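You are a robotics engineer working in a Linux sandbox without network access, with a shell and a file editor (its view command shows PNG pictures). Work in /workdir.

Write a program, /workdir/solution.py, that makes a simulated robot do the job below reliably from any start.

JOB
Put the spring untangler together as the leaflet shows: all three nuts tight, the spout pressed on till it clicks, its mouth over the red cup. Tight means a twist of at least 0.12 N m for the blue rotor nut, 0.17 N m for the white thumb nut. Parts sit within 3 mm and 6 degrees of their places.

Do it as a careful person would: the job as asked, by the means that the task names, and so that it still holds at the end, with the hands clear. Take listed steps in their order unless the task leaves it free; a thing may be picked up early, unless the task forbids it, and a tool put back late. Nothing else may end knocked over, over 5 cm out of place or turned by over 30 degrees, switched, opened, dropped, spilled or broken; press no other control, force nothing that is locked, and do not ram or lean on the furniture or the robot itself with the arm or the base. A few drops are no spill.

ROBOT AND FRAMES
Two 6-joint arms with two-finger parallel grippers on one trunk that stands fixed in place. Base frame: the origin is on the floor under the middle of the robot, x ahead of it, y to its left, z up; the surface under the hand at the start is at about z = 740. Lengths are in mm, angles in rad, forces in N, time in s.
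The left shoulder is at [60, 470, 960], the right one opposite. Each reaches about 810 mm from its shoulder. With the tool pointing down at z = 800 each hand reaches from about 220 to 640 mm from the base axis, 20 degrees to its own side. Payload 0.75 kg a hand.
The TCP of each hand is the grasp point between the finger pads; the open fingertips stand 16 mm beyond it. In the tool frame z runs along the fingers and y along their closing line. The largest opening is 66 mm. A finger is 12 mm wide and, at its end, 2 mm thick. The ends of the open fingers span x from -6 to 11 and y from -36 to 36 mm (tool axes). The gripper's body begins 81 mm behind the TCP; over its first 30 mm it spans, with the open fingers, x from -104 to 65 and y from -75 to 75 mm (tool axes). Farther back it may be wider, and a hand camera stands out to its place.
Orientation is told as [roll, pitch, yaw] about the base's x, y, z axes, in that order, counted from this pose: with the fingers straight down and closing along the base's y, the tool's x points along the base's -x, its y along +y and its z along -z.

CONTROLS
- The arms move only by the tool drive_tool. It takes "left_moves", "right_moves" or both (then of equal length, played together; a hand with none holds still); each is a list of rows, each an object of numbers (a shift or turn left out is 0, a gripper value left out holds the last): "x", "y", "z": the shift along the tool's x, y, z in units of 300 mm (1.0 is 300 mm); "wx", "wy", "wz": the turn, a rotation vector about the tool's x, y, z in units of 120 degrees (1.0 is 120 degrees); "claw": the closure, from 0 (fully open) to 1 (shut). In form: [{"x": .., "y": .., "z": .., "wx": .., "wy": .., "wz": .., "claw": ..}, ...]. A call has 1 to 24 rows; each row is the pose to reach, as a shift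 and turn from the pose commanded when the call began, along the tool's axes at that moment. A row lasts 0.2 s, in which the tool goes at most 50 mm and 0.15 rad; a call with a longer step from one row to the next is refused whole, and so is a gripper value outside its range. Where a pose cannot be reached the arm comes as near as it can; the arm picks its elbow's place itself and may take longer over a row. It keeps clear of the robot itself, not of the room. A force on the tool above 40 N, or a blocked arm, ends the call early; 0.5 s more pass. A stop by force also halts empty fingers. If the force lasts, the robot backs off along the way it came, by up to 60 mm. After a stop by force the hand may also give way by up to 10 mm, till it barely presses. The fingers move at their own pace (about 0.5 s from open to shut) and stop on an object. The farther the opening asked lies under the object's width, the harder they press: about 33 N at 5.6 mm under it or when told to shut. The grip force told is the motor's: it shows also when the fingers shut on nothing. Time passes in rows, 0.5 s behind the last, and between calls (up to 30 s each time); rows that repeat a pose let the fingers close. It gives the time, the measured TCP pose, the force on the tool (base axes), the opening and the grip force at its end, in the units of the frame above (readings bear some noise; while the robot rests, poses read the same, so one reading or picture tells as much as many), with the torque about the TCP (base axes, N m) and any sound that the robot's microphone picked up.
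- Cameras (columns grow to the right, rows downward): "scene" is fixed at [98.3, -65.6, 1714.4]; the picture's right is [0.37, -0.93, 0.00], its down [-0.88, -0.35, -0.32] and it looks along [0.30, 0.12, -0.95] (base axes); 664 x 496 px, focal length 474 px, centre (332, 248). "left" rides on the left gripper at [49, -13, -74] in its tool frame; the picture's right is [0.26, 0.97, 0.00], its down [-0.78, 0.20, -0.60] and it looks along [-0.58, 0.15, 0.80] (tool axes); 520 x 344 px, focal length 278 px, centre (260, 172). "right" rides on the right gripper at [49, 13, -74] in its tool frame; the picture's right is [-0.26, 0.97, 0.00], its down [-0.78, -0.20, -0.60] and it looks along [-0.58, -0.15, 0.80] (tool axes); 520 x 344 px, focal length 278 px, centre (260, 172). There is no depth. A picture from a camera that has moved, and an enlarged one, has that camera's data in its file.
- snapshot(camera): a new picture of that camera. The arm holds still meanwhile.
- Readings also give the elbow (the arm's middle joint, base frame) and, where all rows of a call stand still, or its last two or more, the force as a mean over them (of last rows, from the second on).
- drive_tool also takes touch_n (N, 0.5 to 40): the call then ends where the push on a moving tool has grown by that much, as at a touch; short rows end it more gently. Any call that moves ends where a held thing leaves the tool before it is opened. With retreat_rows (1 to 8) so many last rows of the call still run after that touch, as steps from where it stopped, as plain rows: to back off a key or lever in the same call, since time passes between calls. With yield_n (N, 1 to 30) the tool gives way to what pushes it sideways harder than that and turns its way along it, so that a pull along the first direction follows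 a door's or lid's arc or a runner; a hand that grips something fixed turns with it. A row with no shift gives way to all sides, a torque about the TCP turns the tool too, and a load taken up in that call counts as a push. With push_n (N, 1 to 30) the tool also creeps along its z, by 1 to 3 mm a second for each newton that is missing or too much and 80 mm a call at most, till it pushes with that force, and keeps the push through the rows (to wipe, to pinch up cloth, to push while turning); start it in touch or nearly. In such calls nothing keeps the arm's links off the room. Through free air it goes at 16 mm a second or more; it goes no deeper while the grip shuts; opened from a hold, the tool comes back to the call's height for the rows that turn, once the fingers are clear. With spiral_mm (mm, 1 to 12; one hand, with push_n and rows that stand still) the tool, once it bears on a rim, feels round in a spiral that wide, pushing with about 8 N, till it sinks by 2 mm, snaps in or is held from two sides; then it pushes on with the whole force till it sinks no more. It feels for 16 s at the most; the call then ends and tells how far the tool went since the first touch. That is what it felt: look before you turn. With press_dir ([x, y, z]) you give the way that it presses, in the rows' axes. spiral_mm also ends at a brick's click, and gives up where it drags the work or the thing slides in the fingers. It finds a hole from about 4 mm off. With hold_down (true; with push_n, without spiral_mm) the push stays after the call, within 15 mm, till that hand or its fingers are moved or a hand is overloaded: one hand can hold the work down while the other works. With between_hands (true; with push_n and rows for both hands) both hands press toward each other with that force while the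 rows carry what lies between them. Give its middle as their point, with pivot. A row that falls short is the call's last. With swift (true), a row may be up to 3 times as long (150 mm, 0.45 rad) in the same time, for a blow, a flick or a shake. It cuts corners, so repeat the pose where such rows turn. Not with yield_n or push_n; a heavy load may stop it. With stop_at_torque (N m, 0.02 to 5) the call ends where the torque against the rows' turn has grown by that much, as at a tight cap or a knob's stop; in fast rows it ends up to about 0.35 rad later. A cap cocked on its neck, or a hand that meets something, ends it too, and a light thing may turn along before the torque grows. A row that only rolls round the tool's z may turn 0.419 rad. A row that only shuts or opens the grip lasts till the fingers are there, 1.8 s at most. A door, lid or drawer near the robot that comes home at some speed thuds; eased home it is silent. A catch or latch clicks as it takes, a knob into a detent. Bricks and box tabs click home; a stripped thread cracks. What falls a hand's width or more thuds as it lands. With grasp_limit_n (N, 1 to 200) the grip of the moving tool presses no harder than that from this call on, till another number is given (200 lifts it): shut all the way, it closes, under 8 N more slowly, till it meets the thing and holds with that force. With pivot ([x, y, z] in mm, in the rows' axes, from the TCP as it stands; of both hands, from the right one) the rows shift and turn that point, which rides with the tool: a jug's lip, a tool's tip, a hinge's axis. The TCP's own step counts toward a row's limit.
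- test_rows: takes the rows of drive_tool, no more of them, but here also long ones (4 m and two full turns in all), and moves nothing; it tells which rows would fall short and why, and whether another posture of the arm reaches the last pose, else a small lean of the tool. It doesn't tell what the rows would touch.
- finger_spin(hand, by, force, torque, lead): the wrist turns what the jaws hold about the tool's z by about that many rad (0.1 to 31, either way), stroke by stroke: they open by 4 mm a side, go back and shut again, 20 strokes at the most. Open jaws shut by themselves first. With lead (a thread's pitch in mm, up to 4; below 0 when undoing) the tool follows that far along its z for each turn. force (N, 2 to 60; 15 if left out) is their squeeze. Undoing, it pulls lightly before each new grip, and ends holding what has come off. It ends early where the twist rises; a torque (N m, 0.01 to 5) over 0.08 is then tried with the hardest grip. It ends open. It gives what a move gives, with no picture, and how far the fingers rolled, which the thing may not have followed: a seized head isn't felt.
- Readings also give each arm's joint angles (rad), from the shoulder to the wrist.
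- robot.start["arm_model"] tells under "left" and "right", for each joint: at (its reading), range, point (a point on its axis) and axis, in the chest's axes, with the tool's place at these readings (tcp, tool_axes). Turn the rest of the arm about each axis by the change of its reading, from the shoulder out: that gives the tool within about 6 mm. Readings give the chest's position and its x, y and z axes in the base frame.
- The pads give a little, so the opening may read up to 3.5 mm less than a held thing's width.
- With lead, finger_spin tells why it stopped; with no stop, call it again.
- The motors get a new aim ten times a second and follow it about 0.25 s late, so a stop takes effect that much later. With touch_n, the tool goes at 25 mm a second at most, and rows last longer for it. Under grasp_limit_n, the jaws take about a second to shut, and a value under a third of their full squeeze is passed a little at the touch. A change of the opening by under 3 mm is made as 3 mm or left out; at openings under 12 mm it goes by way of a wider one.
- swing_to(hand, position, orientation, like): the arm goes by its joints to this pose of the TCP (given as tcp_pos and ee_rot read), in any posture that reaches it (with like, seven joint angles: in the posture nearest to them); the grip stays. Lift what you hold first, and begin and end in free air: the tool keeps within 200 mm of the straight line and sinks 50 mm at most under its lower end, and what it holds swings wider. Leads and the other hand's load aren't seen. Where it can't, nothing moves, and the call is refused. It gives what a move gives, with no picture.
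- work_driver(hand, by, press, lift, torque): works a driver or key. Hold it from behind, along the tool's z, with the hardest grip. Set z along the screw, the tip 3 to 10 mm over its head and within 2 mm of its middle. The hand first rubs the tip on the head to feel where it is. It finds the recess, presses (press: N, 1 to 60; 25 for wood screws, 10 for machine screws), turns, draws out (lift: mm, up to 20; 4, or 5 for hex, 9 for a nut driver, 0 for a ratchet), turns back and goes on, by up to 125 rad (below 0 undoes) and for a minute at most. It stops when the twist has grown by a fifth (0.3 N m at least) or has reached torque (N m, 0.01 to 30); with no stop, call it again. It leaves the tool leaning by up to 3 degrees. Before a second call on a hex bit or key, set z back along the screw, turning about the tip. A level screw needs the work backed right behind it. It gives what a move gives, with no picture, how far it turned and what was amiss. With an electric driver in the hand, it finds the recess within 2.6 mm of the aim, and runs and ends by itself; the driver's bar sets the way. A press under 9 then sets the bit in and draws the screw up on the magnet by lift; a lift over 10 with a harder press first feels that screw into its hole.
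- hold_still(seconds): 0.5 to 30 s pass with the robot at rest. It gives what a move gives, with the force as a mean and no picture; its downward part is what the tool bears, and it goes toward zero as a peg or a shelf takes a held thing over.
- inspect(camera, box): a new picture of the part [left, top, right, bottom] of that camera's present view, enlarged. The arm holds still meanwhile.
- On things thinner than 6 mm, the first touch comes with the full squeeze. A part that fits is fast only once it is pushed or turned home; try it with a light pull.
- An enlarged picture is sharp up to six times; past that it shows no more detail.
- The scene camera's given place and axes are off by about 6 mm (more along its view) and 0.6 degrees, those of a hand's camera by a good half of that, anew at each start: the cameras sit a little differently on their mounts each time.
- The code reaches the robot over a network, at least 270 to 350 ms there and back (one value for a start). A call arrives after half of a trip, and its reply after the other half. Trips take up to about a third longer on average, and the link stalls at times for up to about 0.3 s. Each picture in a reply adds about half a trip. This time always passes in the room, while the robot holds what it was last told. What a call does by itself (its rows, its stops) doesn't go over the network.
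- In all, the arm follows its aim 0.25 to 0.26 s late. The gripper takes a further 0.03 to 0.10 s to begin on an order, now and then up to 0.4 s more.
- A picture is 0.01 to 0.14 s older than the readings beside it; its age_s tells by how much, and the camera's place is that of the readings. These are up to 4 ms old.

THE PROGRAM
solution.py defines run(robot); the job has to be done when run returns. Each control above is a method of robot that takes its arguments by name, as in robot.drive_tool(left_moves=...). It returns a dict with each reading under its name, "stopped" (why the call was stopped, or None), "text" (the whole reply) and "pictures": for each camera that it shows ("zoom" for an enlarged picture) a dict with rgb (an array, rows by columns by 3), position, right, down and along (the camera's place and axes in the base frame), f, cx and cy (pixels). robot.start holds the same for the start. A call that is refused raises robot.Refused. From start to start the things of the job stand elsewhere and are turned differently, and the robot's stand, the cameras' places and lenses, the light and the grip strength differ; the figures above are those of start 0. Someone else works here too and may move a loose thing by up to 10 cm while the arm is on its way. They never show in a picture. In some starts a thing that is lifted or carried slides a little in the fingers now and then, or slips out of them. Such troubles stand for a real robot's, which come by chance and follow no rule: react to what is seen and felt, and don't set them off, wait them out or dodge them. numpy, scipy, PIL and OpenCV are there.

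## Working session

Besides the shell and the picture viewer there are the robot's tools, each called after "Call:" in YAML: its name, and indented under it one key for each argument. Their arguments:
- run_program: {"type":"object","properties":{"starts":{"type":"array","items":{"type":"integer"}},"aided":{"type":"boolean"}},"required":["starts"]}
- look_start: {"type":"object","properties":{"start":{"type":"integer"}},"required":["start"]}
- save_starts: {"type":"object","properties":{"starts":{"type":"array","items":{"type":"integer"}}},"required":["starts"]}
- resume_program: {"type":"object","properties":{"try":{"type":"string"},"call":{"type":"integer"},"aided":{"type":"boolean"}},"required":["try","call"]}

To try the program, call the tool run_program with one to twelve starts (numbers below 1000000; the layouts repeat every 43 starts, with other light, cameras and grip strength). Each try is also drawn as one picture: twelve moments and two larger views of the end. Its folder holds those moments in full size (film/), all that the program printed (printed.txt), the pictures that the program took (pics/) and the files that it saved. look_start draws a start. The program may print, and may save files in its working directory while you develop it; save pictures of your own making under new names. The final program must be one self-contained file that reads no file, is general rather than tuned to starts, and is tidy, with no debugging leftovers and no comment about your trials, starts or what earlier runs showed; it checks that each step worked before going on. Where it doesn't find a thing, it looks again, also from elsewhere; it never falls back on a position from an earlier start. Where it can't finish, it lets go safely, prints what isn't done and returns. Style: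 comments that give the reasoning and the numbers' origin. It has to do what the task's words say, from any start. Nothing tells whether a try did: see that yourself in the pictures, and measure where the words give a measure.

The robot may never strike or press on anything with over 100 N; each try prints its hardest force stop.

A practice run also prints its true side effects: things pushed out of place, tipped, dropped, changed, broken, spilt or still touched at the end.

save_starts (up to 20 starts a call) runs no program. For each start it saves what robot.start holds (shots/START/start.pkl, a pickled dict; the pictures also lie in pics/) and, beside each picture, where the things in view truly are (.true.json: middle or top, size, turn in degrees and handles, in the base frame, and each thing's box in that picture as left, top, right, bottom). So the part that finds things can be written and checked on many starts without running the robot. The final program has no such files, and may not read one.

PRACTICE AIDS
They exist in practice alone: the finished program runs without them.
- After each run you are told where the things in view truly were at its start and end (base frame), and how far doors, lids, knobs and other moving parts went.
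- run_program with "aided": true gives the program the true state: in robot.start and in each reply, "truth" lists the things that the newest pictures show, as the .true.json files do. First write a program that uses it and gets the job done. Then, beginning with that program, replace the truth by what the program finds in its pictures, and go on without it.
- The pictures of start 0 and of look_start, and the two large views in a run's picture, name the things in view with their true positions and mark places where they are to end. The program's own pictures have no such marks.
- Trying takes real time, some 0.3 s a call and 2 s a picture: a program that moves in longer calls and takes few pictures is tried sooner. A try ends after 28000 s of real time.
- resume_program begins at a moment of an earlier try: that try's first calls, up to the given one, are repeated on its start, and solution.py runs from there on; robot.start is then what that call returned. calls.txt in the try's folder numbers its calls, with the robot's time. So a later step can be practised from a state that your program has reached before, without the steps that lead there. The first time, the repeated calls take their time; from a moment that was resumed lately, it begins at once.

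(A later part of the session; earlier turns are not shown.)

```bash
cd /workdir && cat src/30_vision.py src/50_room.py
```

```text
# -------------------------------------------------------------------------------------- vision

# Colours are told in log(R/G), log(B/G) and log brightness. The table's green, the commonest colour
# of any view, gives each camera's cast: neutral grey lies this far from it.
GREY_FROM_GREEN = np.array([0.24, 0.17, 0.0])
# Hue (degrees), its half width and the least strength of each paint in that plane.
PAINTS = {"orange": (-52, 16, 0.62), "red": (-8, 18, 0.5), "yellow": (-83, 12, 0.85),
          "blue": (139, 28, 0.35), "green": (-143, 20, 0.17), "wood": (-55, 18, 0.3)}
WAYS = 8                                              # edge directions that are told apart


def ramp(v, low, high):
    return np.clip((v - low) / (high - low), 0, 1)


def log_colour(rgb):
    v = np.log(cv2.GaussianBlur(rgb.astype(np.float32), (0, 0), 0.9) + 6)
    return np.dstack([v[..., 0] - v[..., 1], v[..., 2] - v[..., 1], v.mean(2)])


def table_colour(rgb):
    """The table's log colour and the share of the picture that it fills."""
    v = log_colour(rgb)
    green = (v[..., 0] < -0.07) & (v[..., 1] < -0.13) & (v[..., 2] > 3.5)
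    return (np.median(v[green], axis=0), green.mean()) if green.any() else (None, 0.0)


class Picture:
    def __init__(self, data, green, camera=None):
        self.rgb, self.f, self.green, self.camera = data["rgb"], float(data["f"]), green, camera
        self.q = self.opening = None                  # of the arm that carries the camera
        self.centre = np.array([data["cx"], data["cy"]]) - 0.5
        self.size = np.array(self.rgb.shape[1::-1])
        axes = np.array([data["right"], data["down"], data["along"]]).T
        self.told = pose(data["position"], Rotation.from_matrix(axes).as_matrix())
        self.pose = self.told                         # replaced by the calibrated pose
        self.blinds = []                              # (shape, pose in the camera's frame)
        self.cache = {}
        self.grain = float(np.median(np.linalg.norm(self.soft[2:] - self.soft[:-2], axis=2))) / 2

    @property
    def soft(self):
        """The picture smoothed; the square root evens out the grain between light and dark."""
        if "soft" not in self.cache:
            self.cache["soft"] = np.sqrt(cv2.GaussianBlur(self.rgb.astype(np.float32), (0, 0), 0.9) + 4)
        return self.cache["soft"]

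    def pixels(self, in_camera):
        return self.centre + self.f * in_camera[..., :2] / np.maximum(in_camera[..., 2:], 1.0)

    def project(self, points):
        return self.pixels(apply(inv(self.pose), points))

    def inside(self, uv, margin=3):
        return ((uv >= margin) & (uv <= self.size - 1 - margin)).all(-1)

    def colour(self, name):
        """How well each pixel matches a colour, 0 to 1."""
        if "hue" not in self.cache:
            v = log_colour(self.rgb) - (self.green + GREY_FROM_GREEN).astype(np.float32)
            self.cache["hue"] = (np.arctan2(v[..., 1], v[..., 0]) / DEG,
                                 np.hypot(v[..., 0], v[..., 1]), v[..., 2])
        if name not in self.cache:
            hue, strength, light = self.cache["hue"]

            def near(middle, width):
                return ramp(abs((hue - middle + 180) % 360 - 180), 1.4 * width, 0.8 * width)
            if name in PAINTS:
                middle, width, least = PAINTS[name]
                match = near(middle, width) * ramp(strength, 0.6 * least, 1.1 * least)
            elif name == "glass":                     # the drum turns the green behind it bluish
                match = near(172, 22) * ramp(strength, 0.07, 0.13) * ramp(strength, 0.45, 0.3)
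            else:
                low, high = {"grey": (-0.5, -0.2), "white": (-0.1, 0.3), "dark": (-0.1, -0.4)}[name]
                match = ramp(strength, 0.2, 0.11) * ramp(light, low, high)
            self.cache[name] = match.astype(np.float32)
        return self.cache[name]

    def evidence(self, blur, colours):
        """Maps of edge strength for each direction, then of the colours, at half size."""
        if "ways" not in self.cache:
            gx, gy = (cv2.Sobel(self.soft, -1, *d, ksize=5) / 128 for d in ((1, 0), (0, 1)))
            xx, xy, yy = ((a * b).sum(2) for a, b in ((gx, gx), (gx, gy), (gy, gy)))
            xx, xy, yy = (cv2.GaussianBlur(m, (0, 0), 1.0) for m in (xx, xy, yy))
            scale = xx + yy + (0.03 + 1.5 * self.grain) ** 2
            self.cache["ways"] = [
                np.maximum(((xx - yy) * c + 2 * xy * s) / scale, 0) ** 2
                for c, s in np.float32([(np.cos(a), np.sin(a)) for a in np.arange(WAYS) * 2 * PI / WAYS])]
        key = (blur, tuple(colours))
        if key not in self.cache:
            def smooth(m, sigma):
                half = cv2.resize(m.astype(np.float32), None, fx=0.5, fy=0.5,
                                  interpolation=cv2.INTER_AREA)
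                return cv2.GaussianBlur(half, (0, 0), max(sigma / 2, 0.3))
            # Busy backgrounds such as the leaflet have edges everywhere: only the excess counts.
            busy = smooth(np.mean(self.cache["ways"], axis=0), 10)
            maps = [(smooth(m, blur) - busy) * (1 + blur / 4) for m in self.cache["ways"]]
            maps += [smooth(self.colour(name), blur / 2) - 0.3 for name in colours]
            self.cache[key] = np.pad(np.array(maps), ((0, 0), (1, 1), (1, 1)))
        return self.cache[key]

    def look_up(self, maps, layer, uv):
        u = np.clip(uv[..., 0] * 0.5 + 1.25, 0, maps.shape[2] - 1).astype(np.int32)
        v = np.clip(uv[..., 1] * 0.5 + 1.25, 0, maps.shape[1] - 1).astype(np.int32)
        return maps[layer, v, u]

    def crossings(self, uv, normal, reach):
        """Edge strength along each normal, out to `reach` pixels either way."""
        steps = np.arange(-reach - 1, reach + 2)[None, :, None]
        along, total = np.c_[-normal[:, 1], normal[:, 0]], 0
        for side in (-3, -1.5, 0, 1.5, 3):
            at = (uv[:, None] + steps * normal[:, None] + side * along[:, None]).astype(np.float32)
            total = total + cv2.remap(self.soft, at[..., 0], at[..., 1], cv2.INTER_CUBIC,
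                                      borderMode=cv2.BORDER_REPLICATE)
        return np.linalg.norm(total[:, 2:] - total[:, :-2], axis=2) / 10


class Sight:
    """What one picture should show of a body: a list of (shape, pose on the body)."""

    def __init__(self, picture, body, T, others=()):
        self.picture = picture
        self.to_camera = inv(picture.pose) @ T
        eye = inv(self.to_camera)[:3, 3]
        solids = [(s, inv(A), -0.3) for s, A in body]
        solids += [(s, inv(A) @ T, 1.0) for s, A in others]
        solids += [(s, inv(A) @ self.to_camera, 1.5) for s, A in picture.blinds]

        def shown(P, own=True):
            in_camera = apply(self.to_camera, P)
            ok = (in_camera[:, 2] > 15) & picture.inside(picture.pixels(in_camera))
            for shape, A, grow in solids[0 if own else len(body):]:
                ok[ok] = ~shape.hides(apply(A, P[ok]), apply(A, eye), grow)
            return ok
        edges = [(s.edges(apply(inv(A), eye)), A) for s, A in body]
        P = np.vstack([apply(A, p) for (p, _), A in edges])
        tangents = np.vstack([t @ A[:3, :3].T for (_, t), A in edges])
        ok = shown(P)
        self.points, self.in_camera = P[ok], apply(self.to_camera, P[ok])
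        self.uv = picture.pixels(self.in_camera)
        t = picture.pixels(apply(self.to_camera, P[ok] + 0.05 * tangents[ok])) - self.uv
        self.normal = np.c_[t[:, 1], -t[:, 0]] / (np.linalg.norm(t, axis=1, keepdims=True) + 1e-12)
        spots = np.vstack([apply(A, s.spots) for s, A in body])
        facing = np.vstack([s.spot_normals @ A[:3, :3].T for s, A in body])
        any_side = ~facing.any(1)
        ok = np.where(any_side, shown(spots, own=False), shown(spots + 0.5 * facing)
                      & ((facing * (eye - spots)).sum(1) > 0.15 * norm(eye)))
        self.spots = spots[ok]
        self.colours = [c for c, k in zip(sum((s.colours for s, _ in body), []), ok) if k]

    def slopes(self):
        """Pixels that each edge point moves along its normal for a six-vector of the body."""
        c, n = self.in_camera, self.normal
        g = np.c_[n / c[:, 2:], -(n * c[:, :2]).sum(1) / c[:, 2] ** 2] @ self.to_camera[:3, :3]
        return self.picture.f * np.c_[g, np.cross(self.points, g)]

    def offsets(self, sigma):
        """Distance to the likeliest edge along each normal, and a weight (0 where none shows)."""
        reach = int(2.5 * sigma + 2)
        E = self.picture.crossings(self.uv, self.normal, reach)
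        steps, middle = np.arange(1 - reach, reach), E[:, 1:-1]
        floor = 0.015 + 1.2 * self.picture.grain
        peak = (middle >= E[:, :-2]) & (middle > E[:, 2:]) & (middle > floor)
        merit = peak * np.sqrt(np.minimum(middle, 0.5)) * np.exp(-0.5 * (steps / sigma) ** 2)
        i, j = np.arange(len(E)), merit.argmax(1)
        a, b, c = E[i, j], E[i, j + 1], E[i, j + 2]
        found = merit.max(1) > 0
        between = np.where(found, 0.5 * (a - c) / np.minimum(a - 2 * b + c, -1e-9), 0)
        return steps[j] + between, found * ramp(b, 0.5 * floor, 0.15 + 2 * floor)

    def merit(self, R, p, blur):
        """Evidence for the body moved by each of the turns R and shifts p."""
        names = sorted(set(self.colours))
        skip = max(1, len(self.points) // 220)
        n = self.normal[::skip]
        layer = np.r_[np.round(np.arctan2(n[:, 1], n[:, 0]) / PI * WAYS) % WAYS,
                      [WAYS + names.index(c) for c in self.colours]].astype(int)
        weight = np.r_[np.full(len(n), 1 / max(len(n), 1)),
                       np.full(len(self.spots), 0.6 / max(len(self.spots), 8))]
        P = np.vstack([self.points[::skip], self.spots]).astype(np.float32)
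        C = self.to_camera
        moved = P @ (C[:3, :3] @ R).transpose(0, 2, 1).astype(np.float32)
        moved += apply(C, p)[:, None].astype(np.float32)
        maps = self.picture.evidence(blur, names)
        return self.picture.look_up(maps, layer, self.picture.pixels(moved)) @ weight

    def paint_match(self):
        if not len(self.spots):
            return 0.0
        uv = self.picture.pixels(apply(self.to_camera, self.spots)).round().astype(int)
        return float(np.mean([self.picture.colour(c)[v, u] for c, (u, v) in zip(self.colours, uv)]))


class Fit:
    """A fitted pose. `edges` is the share of its edges found, `paint` that of its colours."""

    def __init__(self, T, information, edges, paint, count):
        self.T, self.information = T, information
        self.edges, self.paint, self.count = edges, paint, count
        self.merit = edges + 0.4 * paint


def settle(pictures, body, T, prior, cov, others=(), sigmas=(3, 2, 1.5, 1.2, 1)):
    """Robust least squares on the edges nearest to where the pose T puts them."""
    stiff = np.linalg.inv(cov)
    for sigma in sigmas:
        sights = [s for s in (Sight(p, body, T, others) for p in pictures) if len(s.points)]
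        if not sights:
            return Fit(T, np.zeros((6, 6)), 0.0, 0.0, 0)
        d, w = (np.concatenate(v) for v in zip(*(s.offsets(sigma) for s in sights)))
        J, x, off = np.vstack([s.slopes() for s in sights]), np.zeros(6), gap(T, prior)
        for _ in range(4):
            # Neighbouring points err together, so each counts as good to about 1.5 px only.
            weight = 0.45 * w / (1 + ((d - J @ x) / (0.6 * sigma)) ** 2)
            information = J.T @ (weight[:, None] * J)
            x = np.linalg.solve(information + stiff, J.T @ (weight * d) + stiff @ off)
        T = T @ nudge(x)
    found = np.exp(-0.5 * ((d - J @ x) / 0.9) ** 2) * np.minimum(2 * w, 1)
    return Fit(T, information, float(found.mean()), np.mean([s.paint_match() for s in sights]),
               len(d))


def fit(pictures, body, prior, cov, others=(), rivals=3):
    """The body's pose near `prior`: a population search on blurred evidence, then `settle`."""
    sights = [s for s in (Sight(p, body, prior, others) for p in pictures) if len(s.points) > 8]
    if not sights:
        return Fit(prior, np.zeros((6, 6)), 0.0, 0.0, 0)
    root = np.linalg.cholesky(cov)
    moves = np.vstack([s.slopes() for s in sights]) @ root
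    # Steps are scaled so that each direction moves the edges by about the present blur.
    power, axes = np.linalg.eigh(moves.T @ moves / len(moves))
    reach = np.sqrt(power.clip(1e-9))
    rng = np.random.default_rng(0)
    z = np.vstack([np.zeros(6), 1.3 * rng.normal(size=(min(int(60 * reach[-1]) + 200, 2500), 6))])
    for blur in [b for b in (12, 6, 3) if b < reach[-1]] + [1.5]:
        for size in (1.0, 0.6, 0.35):
            x = z @ root.T
            merit = sum(s.merit(turn(x[:, 3:]), x[:, :3], blur) for s in sights) / len(sights)
            z = z[np.argsort(0.003 * (z * z).sum(1) - merit)]
            best = []                                 # unlike leaders, so that rivals stay alive
            for candidate in z[:200]:
                if len(best) < 12 and all(norm((candidate - b) @ axes * reach) > size * blur
                                          for b in best):
                    best.append(candidate)
            best = np.array(best)
            step = np.minimum(size * blur / reach, 0.6) * rng.normal(size=(420, 6))
            parents = (len(best) * rng.random(420) ** 2).astype(int)
            z = np.vstack([best, best[parents] + step @ axes.T])
    starts = [prior @ nudge(root @ b) for b in best[:1]]
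    starts += [prior @ nudge(root @ b) for b in best[1:]
               if norm((b - best[0]) @ axes * reach) > 2][:rivals - 1]
    rough = [settle(pictures, body, T, prior, cov, others, (2.5, 1.5)) for T in starts]
    return settle(pictures, body, max(rough, key=lambda f: f.merit).T, prior, cov, others,
                  (1.5, 1.2, 1))


def alone(name):
    return [(SHAPES[name], np.eye(4))]


def seen_from(camera, T, shift, degrees):
    """What a camera's pose error means as an error of the body at T."""
    A = adjoint(inv(T) @ camera)
    return A @ spread(shift, degrees) @ A.T


# ------------------------------------------------------------------------------- keeping clear

@lru_cache(maxsize=None)
def gripper(opening):
    """Points on the gripper in the tool frame, each with the radius that it stands for."""
    fingers, hand = fingers_shape(opening), hand_shape().skin(13)
    near, far = fingers.skin(3), fingers.skin(7)
    fingers = np.vstack([near[near[:, 2] > -6], far[far[:, 2] <= -6]])
    return np.vstack([np.c_[fingers, np.where(fingers[:, 2] > -6, 0, 1.5)],
                      np.c_[hand, np.full(len(hand), 6.0)]])


class Room:
    """Obstacles as a cloud of points."""

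    def __init__(self, *clouds):
        self.tree = cKDTree(np.vstack([[(0, 0, -1000)], *clouds]), balanced_tree=False)

    def clearance(self, T, cloud, most=20.0):
        d = self.tree.query(apply(T, cloud[:, :3]), distance_upper_bound=most + 6)[0]
        return min(float((d - cloud[:, 3]).min()), most)


def above_table(T, cloud):
    return float((cloud[:, :3] @ T[2, :3] - cloud[:, 3]).min()) + T[2, 3] - TABLE


class Clutter:
    """Whatever has no model, as a height map. A spot is free once any camera has seen the green
    table through it, and a thing reaches up only as far as such free spots let it."""
    CELL, LEVELS = 5.0, np.arange(2.0, 270, 8)

    def __init__(self):
        self.xy = np.stack(np.mgrid[150:760:self.CELL, -600:520:self.CELL], -1)
        self.levels = np.full(self.xy.shape[:2], len(self.LEVELS))
        self.paper = np.zeros(self.levels.shape, bool)

    def carve(self, picture):
        def shows(mask, xy, z):
            seen = apply(inv(picture.pose), np.c_[xy, np.full(len(xy), TABLE + z)])
            uv = picture.pixels(seen)
            ok = (seen[:, 2] > 20) & picture.inside(uv, 0)
            ok[ok] = mask[tuple(uv[ok].round().astype(int).T[::-1])]
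            return ok
        green = ndimage.binary_erosion(picture.colour("green") > 0.6)
        for k, z in enumerate(self.LEVELS):
            cells = self.levels > k
            self.levels[cells] = np.where(shows(green, self.xy[cells], z), k, self.levels[cells])
        pale = shows(picture.colour("white") > 0.5, self.xy.reshape(-1, 2), 0)
        self.paper |= pale.reshape(self.paper.shape)

    def explain(self, points, margin=9.0):
        """Takes out the cells under a thing that has a model."""
        d = cKDTree(points[:, :2]).query(self.xy, distance_upper_bound=margin)[0]
        self.levels[d < margin] = 0

    def depth(self, free):
        return ndimage.distance_transform_edt(~free) * self.CELL

    def points(self):
        free = self.levels == 0
        hull = ConvexHull(self.xy[free]).equations
        on_table = (self.xy @ hull[:, :2].T + hull[:, 2] < 0).all(-1)
        # The leaflets are the wide pale things; they are tents, 265 high with sides of slope 3.
        leaflet = ndimage.binary_opening(self.paper & ~free, np.ones((22, 22)))
        leaflet = ndimage.binary_dilation(leaflet, iterations=3)
        depth = self.depth(free)
        limit = np.where(leaflet, 10 + 3 * depth, np.minimum(30 + 6 * depth, 130) * on_table)
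        height = np.minimum(np.r_[0, self.LEVELS + 4][self.levels], limit)
        height *= ndimage.binary_opening(~free, np.ones((2, 2)))      # single cells are grain
        lowest = ndimage.minimum_filter(height, 3)
        out = [np.c_[self.xy[height > 0], TABLE + height[height > 0]]]
        for z in self.LEVELS:
            side = (lowest <= z) & (z < height)
            out.append(np.c_[self.xy[side], np.full(side.sum(), TABLE + z)])
        return np.vstack(out)


# The front edge of the robot's own platform, which stands 90 mm above the table.
PLATFORM = np.mgrid[150:196:9, -600:601:9, 790:836:9].reshape(3, -1).T.astype(float)


def strain(arm, T, like=None):
    """How awkward it is for the arm to hold the tool at T (inf if it can't), and the posture."""
    q = arm.joints(T, like)
    if q is None or q[4] < 0.25 or abs(q[3]) > 1.45 or abs(q[5]) > 2.9:
        return np.inf, None
    # Near full stretch the arm's friction is felt many times over along its reach.
    stretch = norm(T[:3, 3] - HAND * T[:3, 2] - SHOULDER[arm.hand])
    if stretch > 597:
        return np.inf, None
    lean = np.arccos(np.clip(-T[2, 2], -1, 1))
    return ((max(stretch - 500, 0) / 45) ** 2 + (lean / 0.55) ** 2 + q[3] ** 2
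            + (q[5] / 3.5) ** 2), q


def backed(T, distance):
    return T @ pose((0, 0, -distance))


def raised(T, height):
    return pose((0, 0, height)) @ T


def route(arm, goal, room, cloud):
    """Joint postures to `goal` by the lowest way that keeps 20 mm clear, or less near its ends."""
    def lifted(q, height):
        T = arm.tool(q)
        if T[2, 3] >= height:
            return []
        inward = np.r_[unit((SHOULDER[arm.hand] - T[:3, 3])[:2]), 0]
        path = []
        for z in np.linspace(T[2, 3], height, int((height - T[2, 3]) / 50) + 2)[1:]:
            for pull in range(0, 200, 10):            # high up, the arm doesn't reach as far out
                up = pose(pull * inward + (z - T[2, 3]) * UP) @ T
                if norm(up[:3, 3] - HAND * up[:3, 2] - SHOULDER[arm.hand]) < 598:
                    break
            q = arm.joints(up, q)
            if q is None:
                break
            path.append(q)
        return path

    def clear(q):
        T = arm.tool(q)
        return min(room.clearance(T, cloud), above_table(T, cloud))
    ends = [(arm.tool(q), clear(q) - 2) for q in (arm.q, goal)]
    best = -np.inf, None
    for height in (0, 840, 890, 940, 990, 1040, 1100, 1160):
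        corners = [arm.q, *lifted(arm.q, height), *lifted(goal, height)[::-1], goal]
        path = [q for a, b in zip(corners, corners[1:])
                for q in np.linspace(a, b, int(abs((b - a) * (3, 3, 2, 1, 1, 0.6)).max() / 0.1) + 2)[1:]]
        spare = 0.0
        for q in path:
            wanted = min([19] + [c + 0.2 * norm(arm.tool(q)[:3, 3] - T[:3, 3]) for T, c in ends])
            spare = min(spare, clear(q) - wanted)
            if spare < best[0]:
                break
        if spare > best[0]:
            best = spare, path
        if spare >= 0:
            break
    if best[0] < -9:
        raise Trouble(f"the {arm.hand} arm has no clear way")
    return best[1]
```

```bash
cd /workdir && cat src/60_bench.py
```

```text
# -------------------------------------------------------------------------- handling the parts

PARKED = {hand: pose((250, -400 * MIRROR[hand], 1100), DOWN) for hand in HANDS}
HOVER = 55.0                                          # how far before a grip the hand looks


class Lost(Trouble):
    """A thing isn't where it was believed to be."""


class Grip:
    """A hold, turned about the part's axis, for one arm: G is the tool in the part's frame."""

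    def __init__(self, cost, arm, hold, G):
        self.cost, self.arm, self.hold, self.G = cost, arm, hold, G


@lru_cache(maxsize=None)
def own_room(name):
    return Room(skin(name))


@lru_cache(maxsize=None)
def usable_holds(name):
    """The holds at which the open gripper clears the part itself, also on the way in."""
    return [hold for hold in HOLDS[name]
            if all(own_room(name).clearance(backed(hold.G, d), gripper(hold.opening)) > 1.5
                   for d in (0, 12, 30))]


def log(*words):
    print(*words, flush=True)


class Bench:
    """What is known of the table, and the moves that every step is made of."""

    def __init__(self, robot):
        self.rig = Rig(robot)
        self.arms = self.rig.arms
        self.base, self.board, self.parts = Part("base"), Part("board"), make_parts()
        self.clutter = Clutter()
        self.reserved = np.zeros((0, 3))              # table that has to stay free for the base

    # What stands where.

    def loose(self):
        held = [arm.holding[0] for arm in self.arms.values() if arm.holding]
        return [p for p in self.parts if not p.fitted and p.T is not None and p not in held]

    def built(self, without=None):
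        return [(self.base.shape, np.eye(4))] + [(p.shape, p.place) for p in self.parts
                                                 if p.fitted and p is not without]

    def things(self, without=()):
        """(part, pose) of all that has a model and isn't in a hand."""
        things = [(p, p.T) for p in (self.base, self.board, *self.loose()) if p.T is not None]
        things += [(p, self.base.T @ p.place) for p in self.parts if p.fitted]
        return [(p, T) for p, T in things if p not in without]

    def room(self, without=(), extra=()):
        return Room(self.clutter.points(), PLATFORM, *extra,
                    *(apply(T, skin(p.name)) for p, T in self.things(without)))

    def load(self, arm):
        """The gripper's points and those of what it holds."""
        cloud = gripper(round(arm.opening))
        if arm.holding:
            part, H = arm.holding
            points = apply(H, skin(part.name)[::5])
            cloud = np.vstack([cloud, np.c_[points, np.ones(len(points))]])
        return cloud

    def other(self, arm):
        return next(a for a in self.arms.values() if a is not arm)

    # Moving.

    def checked(self, arm, reply):
        if reply["stopped"]:
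            if arm.holding:
                self.measure_held(arm)
            raise Trouble(f"the {arm.hand} arm was stopped: {reply['stopped']}")

    def travel(self, arm, T, alone=True):
        other = self.other(arm)
        if alone and not other.holding:
            self.park(other)
        goal = arm.joints(T)
        if goal is None:
            raise Trouble(f"the {arm.hand} arm can't reach there")
        room = self.room(extra=[apply(other.tool(), self.load(other)[:, :3])])
        self.checked(arm, arm.follow(route(arm, goal, room, self.load(arm)),
                                     speed=26.0 if arm.holding else 36.0))
        arm.bound_aim()

    def park(self, arm):
        if norm(gap(arm.tool(), PARKED[arm.hand])[:3]) > 60:
            self.travel(arm, PARKED[arm.hand], alone=False)

    def slide(self, arm, T, speed=12.0):
        self.checked(arm, arm.slide(T, speed))

    def lower(self, arm, T, press=2.0):
        """Goes to T in short stages until the hand stops following; returns what is left.

        The joints are soft, so an aim a few mm beyond a contact presses with a few newtons.
        """
        way = unit(T[:3, 3] - arm.tool()[:3, 3] - 3 * UP)
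        stalls = 0
        for _ in range(14):
            left = (T[:3, 3] - arm.tool()[:3, 3]) @ way
            if left < 0.5 or stalls == 2:
                break
            stage = min(7.0, left + press) + 2 * stalls
            self.slide(arm, pose((stage - left) * way) @ T, speed=3.0)
            moved = left - (T[:3, 3] - arm.tool()[:3, 3]) @ way
            stalls = stalls + 1 if moved < 0.8 else 0
        return (T[:3, 3] - arm.tool()[:3, 3]) @ way

    # Looking.

    def hidden_by_load(self, picture):
        arm = self.arms.get(picture.camera)
        if arm and arm.holding:
            part, H = arm.holding
            picture.blinds.append((part.shape, inv(arm.mount()) @ H))
        return picture

    def sight(self, arm, part, T, cov, body=None, margin=10.0):
        """Fits a thing that is believed to stand at T to a new close-up."""
        picture = self.rig.close_up(arm.hand, apply(T, skin(part.name)[::20]), margin)
        if picture is None:
            return Fit(T, np.zeros((6, 6)), 0.0, 0.0, 0)
        fitted = [p for p in self.parts if p.fitted and part is self.base]
        others = [(p.shape, A) for p, A in self.things([part, *fitted])
                  if norm(A[:3, 3] - T[:3, 3]) < 200]
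        return fit([self.hidden_by_load(picture)], body or alone(part.name), T, cov, others)

    def look_at(self, arm, part, shift):
        """Brings a loose part's pose up to date; returns how far it was off."""
        found = self.sight(arm, part, part.T, resting(part, part.T, shift), margin=6 + 2 * shift)
        if not convincing(part.name, found):
            part.T = None
            raise Lost(f"the {part.name} isn't where it was")
        middle = skin(part.name).mean(0)
        moved = norm(apply(found.T, middle) - apply(part.T, middle))
        part.T = levelled(part.name, found.T)
        return moved

    def look_at_base(self, arm, shift):
        B = self.base.T
        cov = spread([shift, shift, 0.4], [0.1, 0.1, 0.7 * shift])
        found = self.sight(arm, self.base, B, cov, self.built(), margin=3 * shift)
        if found.edges > 0.5 and found.count > 60:
            self.base.T = pose(found.T[:3, 3] + found.T[:3, 2] * 90 - UP * 90, rz(yaw_of(found.T)))
            return True
        return False

    def measure_held(self, arm):
        """Finds how the part really lies in the fingers."""
        part, H = arm.holding
        T = arm.tool() @ H
        picture = self.rig.close_up(arm.hand, apply(T, skin(part.name)[::20]), 12)
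        T = arm.tool(picture.q) @ H
        pads = arm.tool(picture.q) @ pose((PAD_X, 0, 10))
        for shift, degrees in (((1.2, 0.5, 1.2), (2, 3, 2)), ((4, 1, 4), (5, 14, 6))):
            cov = seen_from(pads, T, shift, degrees)
            found = fit([picture], alone(part.name), T, spinless(part, cov))
            if found.count >= 20 and found.edges > 0.45 and arm.opening > 0.8:
                arm.holding = part, inv(arm.tool(picture.q)) @ found.T
                return
        arm.holding, part.T = None, None
        arm.open_to(max(arm.opening + 10, 30))
        raise Lost(f"the {part.name} isn't in the fingers")

    # Choosing grips.

    def grips(self, part, T, room, holds=None, turns=None, lift=45.0, arms=None):
        """The best way for each arm and hold to have the part at T, cheapest first."""
        grips = []
        for arm, hold in product(arms or self.arms.values(), holds or usable_holds(part.name)):
            tools = [(strain(arm, T @ S @ hold.G)[0], T @ S @ hold.G) for S in turns or part.same
                     if (T @ S @ hold.G)[2, 2] < -0.5]
            best, cloud = (np.inf, None), gripper(hold.opening)
            for cost, tool in sorted(tools, key=lambda t: t[0]):
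                if cost >= best[0]:
                    break
                ways = [backed(tool, HOVER), raised(tool, lift)]
                cost = max(cost, *(strain(arm, way)[0] for way in ways))
                if cost >= best[0] or above_table(tool, cloud) < 1.2:
                    continue
                clear = room.clearance(tool, cloud)
                for way in [backed(tool, 20), raised(tool, 20), *ways]:
                    clear = min(clear, room.clearance(way, cloud)) if clear > 2.5 else clear
                if clear > 2.5:
                    best = min(best, (cost + (7 / clear) ** 2, tool), key=lambda t: t[0])
            if best[1] is not None:
                grips.append(Grip(best[0] + hold.cost, arm, hold, inv(T) @ best[1]))
        return sorted(grips, key=lambda grip: grip.cost)

    def carried(self, arm, T, room, turns, lift):
        """The best pose among T's turns for the part that the arm holds."""
        part, H = arm.holding
        hold = Hold(np.zeros(3), UP, UP, part.hold.width)
        hold.G = inv(H)
        grips = self.grips(part, T, room, [hold], turns, lift, [arm])
        if not grips:
            raise Trouble(f"the {part.name} can't be put there as it is held")
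        return T @ grips[0].G @ H

    # Picking up and setting down.

    def reach_for(self, part, grip):
        """Puts the open fingers round a thing, looking at it twice on the way."""
        arm, hold = grip.arm, grip.hold
        look = (lambda shift: self.look_at(arm, part, shift)) if part is not self.base else (
            lambda shift: self.look_at_base(arm, shift))
        hover = backed(part.T @ grip.G, HOVER)
        wide = self.room().clearance(hover, gripper(WIDEST)) > 6
        opening = WIDEST if wide else hold.opening
        arm.open_to(min(opening, max(arm.opening, hold.opening)))
        self.travel(arm, hover)
        if abs(arm.opening - opening) > 2:
            arm.open_to(opening)
        self.clutter.carve(self.rig.snapshot(arm.hand))
        look(4.0)
        if self.room([part]).clearance(part.T @ grip.G, gripper(hold.opening)) < 1.5:
            raise Trouble(f"there is no room for the fingers at the {part.name}")
        arm.open_to(hold.opening)
        self.slide(arm, backed(part.T @ grip.G, 22))
        arm.home_in(backed(part.T @ grip.G, 22), across=1.5, height=4, degrees=1.5)
        look(1.0)
        self.slide(arm, backed(part.T @ grip.G, 2), speed=5.0)
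        arm.home_in(part.T @ grip.G, (0, 0, 10), across=0.6 if "nut" in part.name else 1.2,
                    height=1.2)

    def close(self, arm, part, hold):
        arm.open_to(0, grasp_limit_n=GRIP_LIMIT.get(part.name, 200))
        # The pads give, so the opening reads up to 3.5 mm less than the width.
        if not -5 < arm.opening - hold.width < 3:
            arm.open_to(hold.opening)
            self.slide(arm, backed(arm.tool(), HOVER))
            raise Trouble(f"the fingers didn't close on the {part.name} as they should")

    def pick_up(self, part, grip):
        arm = grip.arm
        self.reach_for(part, grip)
        self.close(arm, part, grip.hold)
        H = inv(arm.tool()) @ part.T
        H[1, 3] -= (H @ grip.G)[1, 3] + 10 * (H @ grip.G)[1, 2]        # closing has centred it
        arm.holding, part.hold = (part, H), grip.hold
        self.slide(arm, raised(arm.tool(), 40), speed=8.0)
        self.measure_held(arm)

    def let_go(self, arm):
        part, H = arm.holding
        part.T, arm.holding = arm.tool() @ H, None
        arm.open_to(part.hold.opening, grasp_limit_n=200)

    def back_off(self, arm):
        self.slide(arm, backed(arm.tool(), 20), speed=5.0)
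        self.slide(arm, backed(arm.tool(), HOVER - 20))

    def set_down(self, arm, T):
        part = arm.holding[0]
        self.travel(arm, raised(T, 30) @ inv(arm.holding[1]))
        self.measure_held(arm)
        self.slide(arm, raised(T, 5) @ inv(arm.holding[1]), speed=6.0)
        arm.home_in(raised(T, 4) @ inv(arm.holding[1]), across=3, height=3, degrees=1.5)
        self.lower(arm, T @ inv(arm.holding[1]))
        self.let_go(arm)
        part.T = levelled(part.name, part.T)
        self.back_off(arm)
        self.look_at(arm, part, 3.0)
```

```bash
cd /workdir && cat src/70_job.py
```

```text
# ------------------------------------------------------------------------------------- the job

# Farthest from a shoulder, along the table, that the upright tool works over the rods' tips.
UPRIGHT_REACH = 552.0
# The task asks for 0.12 and 0.17 N m. The wrist's friction takes up to 0.1 N m of what its motor
# reads, and the rest is margin.
TWIST = {"blue nut": 0.28, "white nut": 0.34}
# A nut slides down its rod to this height over its seat; there the thread, of 1 mm pitch, takes it.
THREAD, PITCH = 5.8, 1.0


class Job(Bench):
    # Calibration.

    def viewpoints(self, arm, count):
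        """Postures, as unlike as can be, from which the base shows between the fingers."""
        rng, target = np.random.default_rng(0), apply(self.base.T, (34, 0, 70))
        mount, room, found = camera_mount(arm.hand), self.room(), []
        ray = mount[:3, :3] @ unit((0, -0.22, 1))
        while len(found) < 120:
            eye = rng.uniform((240, -330, 1030), (560, 330, 1160))
            R, sight = rz(rng.uniform(-PI, PI)) @ DOWN, unit(target - eye)
            axis = np.cross(R @ ray, sight)
            R = turn(unit(axis) * np.arccos(R @ ray @ sight)) @ R
            T = pose(eye - R @ mount[:3, 3], R)
            cost, q = strain(arm, T)
            if cost < 6 and T[2, 3] > 970 and room.clearance(T, gripper(WIDEST), 45) > 40:
                found.append(q)
        found = np.array(found)
        scaled = found / found.std(0)
        chosen = [0]
        while len(chosen) < count:
            chosen.append(np.linalg.norm(scaled[:, None] - scaled[chosen], axis=2).min(1).argmax())
        return [arm.tool(q) for q in sorted(found[chosen], key=lambda q: q[5])]

    def calibrate(self, scene_views):
        """Each hand camera looks at the base from eight sides, and at its own fingers."""
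        base_views, finger_views, wide = list(scene_views), [], []
        for arm in self.arms.values():
            for k, T in enumerate(self.viewpoints(arm, 8)):
                self.travel(arm, T)
                arm.open_to((WIDEST, 48)[k % 2])
                picture = self.rig.snapshot(arm.hand)
                wide.append(picture)
                blinds, picture.blinds = picture.blinds, []
                tool = arm.tool(picture.q)
                found = fit([picture], [(fingers_shape(picture.opening), np.eye(4))], tool,
                            seen_from(picture.pose, tool, 4, 0.3) + spread(0.01, 0.01))
                picture.blinds = blinds
                if found.edges > 0.85:
                    finger_views.append((picture, inv(picture.pose) @ found.T, found.information))
                cov = seen_from(tool, self.base.T, 7, 2.5) + spread(3, 0.5)
                found = fit([picture], alone("base"), self.base.T, cov)
                picture.cache.clear()
                picture = self.rig.close_up(arm.hand, apply(found.T, skin("base")[::50]), 10)
                if found.edges > 0.5 and picture:
                    found = fit([picture], alone("base"), found.T,
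                                np.linalg.inv(0.1 * found.information + np.linalg.inv(cov)))
                    picture.cache.clear()
                    if found.edges > 0.55:
                        base_views.append((picture, inv(picture.pose) @ found.T, found.information))
            if sum(view[0].camera == arm.hand for view in base_views) < 5:
                raise Trouble(f"the {arm.hand} camera doesn't make out the base")
        self.base.T, misses = self.rig.calibrate(base_views, finger_views, self.base.T)
        log(f"calibrated on {len(base_views)} + {len(finger_views)} views, misses "
            f"{np.median(misses):.1f} to {misses.max():.1f}")
        for picture in wide:
            self.rig.place(picture)
        return wide

    # Moving parts about on the table.

    def fitter(self, part, B):
        """The arm that is nearest to the part's place when the base stands at B."""
        at = apply(B, part.place[:3, 3])
        return min(self.arms.values(), key=lambda arm: norm((at - SHOULDER[arm.hand])[:2]))

    def spot(self, part, arm, G, takers):
        """A free place on the table for a part that `arm` has at G, within a taker's reach."""
        room, hold = self.room([part]), Hold(np.zeros(3), UP, UP, part.hold.width)
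        hold.G = G
        taken = np.vstack([room.tree.data, self.reserved])
        free = self.clutter.depth(self.clutter.levels > 0)[::3, ::3].ravel()
        xy = self.clutter.xy[::3, ::3].reshape(-1, 2)
        tall = taken[:, 2] > TABLE + 60
        size = max(np.ptp(skin(part.name)[:, :2], axis=0)) / 2
        space = np.minimum(cKDTree(taken[:, :2]).query(xy)[0], free + 15) - size
        space = np.minimum(space, cKDTree(taken[tall, :2]).query(xy)[0] - size - 15)
        far = np.min([np.linalg.norm(xy - SHOULDER[a.hand][:2], axis=1) for a in takers], axis=0)
        stretch = np.linalg.norm(xy - SHOULDER[arm.hand][:2], axis=1)
        cost = ((30 / space.clip(1)) ** 2 + ((far - 520).clip(0) / 35) ** 2
                + ((stretch - 520).clip(0) / 70) ** 2 + ((260 - xy[:, 0]).clip(0) / 20) ** 2
                + np.linalg.norm(xy - part.T[:2, 3], axis=1) / 500)
        nearest = min(RESTS[part.name], key=lambda rest: abs(rest[2, 2] - part.T[2, 2])
                      + (part.name == "spout") * abs(rest[2, 1] - part.T[2, 1]))
        same = nearest if part.name == "spout" else laid(part.name, levelled(part.name, part.T))
        for rest in [same] if part.name == "spout" else [RESTS[part.name][0], same]:
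            turns, tried = [inv(rest) @ S @ rest for S in ROUND], []
            for k in np.argsort(cost):
                if len(tried) == 14 or space[k] < 12:
                    break
                if any(norm(xy[k] - at) < 28 for at in tried):
                    continue
                tried.append(xy[k])
                T = flat(*xy[k]) @ rest
                for grip in self.grips(part, T, room, [hold], turns, 30, [arm]):
                    T = T @ grip.G @ inv(G)
                    holds = [h for h in usable_holds(part.name)
                             if h.fits != (part.name == "spout") or rest is not RESTS[part.name][0]]
                    if self.grips(part, T, room, holds, arms=takers):
                        return T
        return None

    def shift(self, part, takers):
        """Moves a loose part to a free spot where one of the takers can get at it."""
        for grip in self.grips(part, part.T, self.room([part]))[:8]:
            part.hold = grip.hold
            if self.spot(part, grip.arm, grip.G, takers) is not None:
                break
        else:
            raise Trouble(f"there is no way to move the {part.name}")
        log(f"moving the {part.name} with the {grip.arm.hand} hand")
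        was = part.T
        self.pick_up(part, grip)
        T = self.spot(part, grip.arm, inv(grip.arm.holding[1]), takers)
        self.set_down(grip.arm, was if T is None else T)

    # Drawing the base into reach.

    def overreach(self, B):
        """How far the places that need an upright tool lie beyond the nearer arm's reach."""
        places = apply(B, [(0, ROD_Y, 0), (0, -ROD_Y, 0), (SPIGOT_X, 0, 0), (0, 0, 0)])[:, :2]
        far = np.min([np.linalg.norm(places - at[:2], axis=1) for at in SHOULDER.values()], axis=0)
        return far.max() - UPRIGHT_REACH

    def plan_drag(self):
        """The grip, the base's new pose, and the loose parts that would be in its way."""
        B = self.base.T

        def distance(points, shift):
            local = apply(inv(pose(shift) @ B), points)[:, :2]
            return np.linalg.norm(local - local.clip(PLATE.min(0), PLATE.max(0)), axis=1).min()

        def in_way(points, shift, passing, final):
            now = distance(points, np.zeros(3)) - 1.5
            return (distance(points, shift) < min(final, now) or any(
                distance(points, t * shift) < min(passing, now) for t in (0.15, 0.35, 0.55, 0.8)))
        fixed = self.room([self.base, *self.loose()]).tree.data
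        fixed = fixed[np.linalg.norm(fixed[:, :2] - B[:2, 3], axis=1) < 400][::3]
        loose = [(p, apply(p.T, skin(p.name)[::7])) for p in self.loose()]
        plans = []
        for shift in np.mgrid[-260:61:12, -220:221:12, 0:1].reshape(3, -1).T.astype(float):
            over = self.overreach(pose(shift) @ B)
            if -45 < over < -8 and not in_way(fixed, shift, 14, 14):
                blockers = [p for p, points in loose if in_way(points, shift, 12, 20)]
                plans.append((len(blockers) + norm(shift) / 90 + over / 40, shift, blockers))
        grips = self.grips(self.base, B, self.room([self.base]), lift=0)
        best = (np.inf,)
        for cost, shift, blockers in sorted(plans, key=lambda plan: plan[0])[:60]:
            room = self.room([self.base, *blockers])
            for grip in grips:
                if cost + 0.4 * grip.cost >= best[0]:
                    break
                tools = [pose(t * shift) @ B @ grip.G for t in (0.3, 0.7, 1.15)]
                tools.append(backed(tools[-1], HOVER))
                worst = max(grip.cost, *(strain(grip.arm, T)[0] for T in tools))
                if cost + 0.4 * worst < best[0] and all(
                        room.clearance(T, gripper(grip.hold.opening)) > 6 for T in tools):
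                    best = cost + 0.4 * worst, grip, pose(shift) @ B, blockers
        if len(best) == 1:
            raise Trouble("there is no way to draw the base into reach")
        return best[1:]

    def drag(self, grip, goal):
        """The base weighs more than a hand may lift, but it slides with 10 to 20 N."""
        arm = grip.arm
        self.reach_for(self.base, grip)
        self.close(arm, self.base, grip.hold)
        H = inv(arm.tool()) @ self.base.T
        shift = (goal[:3, 3] - self.base.T[:3, 3]) * (1, 1, 0)
        end, way = pose(shift) @ arm.tool(), unit(shift)
        for lead in (6, 12, 18, 24):                  # the soft arm trails its aim under the load
            reply = arm.slide(pose(lead * way) @ end, speed=6.0)
            if reply["stopped"] or (end[:3, 3] - arm.tool()[:3, 3]) @ way < 4:
                break
        arm.relax()
        moved = arm.tool() @ H
        self.base.T = flat(*moved[:2, 3], yaw_of(moved), self.base.T[2, 3])
        arm.open_to(grip.hold.opening)
        self.back_off(arm)
        self.check_base(arm, 4.0)

    def check_base(self, arm, shift):
        if not (self.look_at_base(arm, shift) and self.look_at_base(arm, 0.7)):
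            raise Lost("the base isn't where it was")

    def draw_base_near(self):
        while self.overreach(self.base.T) > 0:
            grip, goal, blockers = self.plan_drag()
            log(f"drawing the base by {(goal - self.base.T)[:2, 3].round()} mm with the "
                f"{grip.arm.hand} hand, past {[p.name for p in blockers]}")
            plate = np.mgrid[-66:135:8, -70:71:8, 0:100:99].reshape(3, -1).T
            self.reserved = np.vstack([apply(blend(self.base.T, goal, t), plate)
                                       for t in np.linspace(0, 1, 6)])
            for part in blockers:
                taker = self.fitter(part, goal)
                self.shift(part, [self.other(taker) if part.name == "spout" else taker])
            self.reserved = np.zeros((0, 3))
            self.drag(grip, goal)

    # Fitting a part.

    def placings(self, part):
        holds = [hold for hold in usable_holds(part.name) if hold.fits]
        return self.grips(part, self.base.T @ part.place, self.room([part]), holds, part.turns,
                          part.entry + 12)

    def fetch(self, part):
        """Gets the part into a hand that can fit it; returns that arm."""
        for _ in range(4):
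            placings = {(grip.arm, grip.hold): grip.cost for grip in self.placings(part)}
            if not placings:
                raise Trouble(f"no hand can get to the place of the {part.name}")
            grips = [grip for grip in self.grips(part, part.T, self.room([part]),
                                                 list({hold for _, hold in placings}))
                     if (grip.arm, grip.hold) in placings]
            if grips:
                grip = min(grips, key=lambda grip: grip.cost + placings[grip.arm, grip.hold])
                self.pick_up(part, grip)
                return grip.arm
            self.shift(part, list({arm for arm, _ in placings}))
        raise Trouble(f"the {part.name} doesn't get to a hand that can fit it")

    def put_on(self, part, arm):
        """Brings the held part over its place and lowers it; returns how far it stays short."""
        T = self.carried(arm, self.base.T @ part.place, self.room(), part.turns, part.entry + 12)
        place = inv(self.base.T) @ T

        def tool(height):
            return raised(self.base.T @ place, height) @ inv(arm.holding[1])
        over = part.entry + 16 if part.name != "drum" else 45
        self.travel(arm, tool(over))
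        self.measure_held(arm)
        if not self.look_at_base(arm, 1.0):
            log("  the base doesn't show well")
        self.slide(arm, tool(part.entry + 5), speed=6.0)
        ok = arm.home_in(tool(part.entry + 3), arm.holding[1][:3, 3], across=0.5, height=1.5)
        log("  homed", ok)
        return self.lower(arm, tool(0))

    def seat(self, part, arm, T=None, shift=1.5, height=4.0, degrees=2.5):
        """How a part on the base sits, as a six-vector from its place; None if it doesn't show."""
        place = self.base.T @ part.place
        T = place if T is None else T
        cov = spread([shift, shift, height], [degrees, degrees, max(degrees, 0.1)])
        found = self.sight(arm, part, T, spinless(part, cov))
        return gap(place, found.T) if found.count >= 20 and found.edges > 0.42 else None

    # Nuts.

    def stroke(self, part, arm):
        """The wrist's angles between which the fingers, opened round a nut, keep clear."""
        points = self.room([part]).tree.data
        room = Room(points[points[:, 2] > arm.tool()[2, 3] - FINGER_TIP + 6])
        angles = np.arange(-2.8, 2.81, 0.1)
        cloud = gripper(part.hold.width + 6)
        clear = np.array([room.clearance(arm.tool(np.r_[arm.q[:5], a]), cloud) for a in angles])
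        runs, count = ndimage.label(clear > min(8.0, clear.max() - 1))
        run = runs[np.argmin(np.where(runs > 0, abs(angles - arm.q[5]), np.inf))]
        # After three quarters of a turn each new grip centres the hand across the last one.
        return angles[runs == run][:48][[0, -1]][::MIRROR[arm.hand]]

    def tighten(self, part, arm):
        """Turns on in small steps with the hardest grip; True once the twist has held."""
        arm.open_to(0, grasp_limit_n=200)
        twists, start = [0.0], arm.aim[5]
        while abs(arm.aim[5] - start) < 1.2:
            # The wrist winds up by 11 N m to the radian, so the last steps are the finest.
            missing = TWIST[part.name] - twists[-1]
            arm.roll_to(arm.aim[5] + MIRROR[arm.hand] * np.clip(missing / 4, 0.012, 0.04))
            twists.append(arm.twist())
            if min(twists[-2:]) > TWIST[part.name]:
                log(f"  tightened to {twists[-1]:.2f} N m", np.array(twists))
                return True
        return False

    def screw(self, part, arm, height, stop_short=0.0):
        """Turns a nut down from `height` over its seat, stroke by stroke, until it is `stop_short`
        over it or else tight. Ends with open fingers, and tells whether it got there."""
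        first, last = self.stroke(part, arm)
        opening, done = part.hold.width + 6, False
        axis = raised(arm.tool(), -height)
        axis[:3, :3] = turn(np.cross(axis[:3, 2], -UP)) @ axis[:3, :3]
        arm.holding, trim = None, np.zeros(6)
        arm.relax()
        while not done and height > -4:
            before, end = arm.aim[5], last
            if stop_short and (height - stop_short) * 2 * PI / PITCH < abs(last - before):
                end, done = before + MIRROR[arm.hand] * (height - stop_short) * 2 * PI / PITCH, True
            # A light grip slips at about 0.2 N m, so a late stop does the thread no harm.
            seated = arm.roll_to(end, 0, grasp_limit_n=15, stop_at_torque=0.1)["stopped"]
            height -= PITCH * max(abs(arm.q[5] - before), 0.5) / (2 * PI)
            goal = arm.joints(raised(axis, max(height, 0)), arm.q)
            if goal is None or abs(arm.opening - part.hold.width) > 3.5:
                done = False
                break
            # The strokes shake the joints loose, so they drift; the aim is trimmed against that.
            trim = np.clip(trim + 0.4 * (goal - arm.q), -STICKING - SCATTER, STICKING + SCATTER)
            self.checked(arm, arm.roll_to(first, opening, goal - sag(goal) + trim))
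            if not stop_short and (seated or height < -2):
                done = self.tighten(part, arm)
                arm.open_to(opening)
        arm.open_to(opening, grasp_limit_n=200)
        return done

    def take_nut_again(self, part):
        """Puts the open fingers round a nut that is on its rod; returns the arm and its height."""
        holds = [hold for hold in HOLDS[part.name] if hold.fits]
        grips = self.grips(part, self.base.T @ part.place, self.room([part]), holds)
        if not grips:
            raise Trouble(f"no hand can get to the {part.name}")
        arm, part.hold = grips[0].arm, grips[0].hold
        arm.open_to(part.hold.opening)
        self.travel(arm, backed(self.base.T @ part.place @ grips[0].G, HOVER))
        self.check_base(arm, 2.0)
        seat = self.seat(part, arm, shift=0.5, degrees=0.3)
        if seat is None:
            raise Lost(f"the {part.name} isn't on its rod")
        tool = self.base.T @ part.place @ pose(seat[:3]) @ grips[0].G
        self.slide(arm, backed(tool, 20))
        arm.home_in(backed(tool, 20), across=2, height=4, degrees=1.5)
        self.slide(arm, backed(tool, 1), speed=5.0)
        arm.home_in(tool, (0, 0, 10), across=0.9, height=1.8, degrees=1.2)
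        return arm, seat[2]
```

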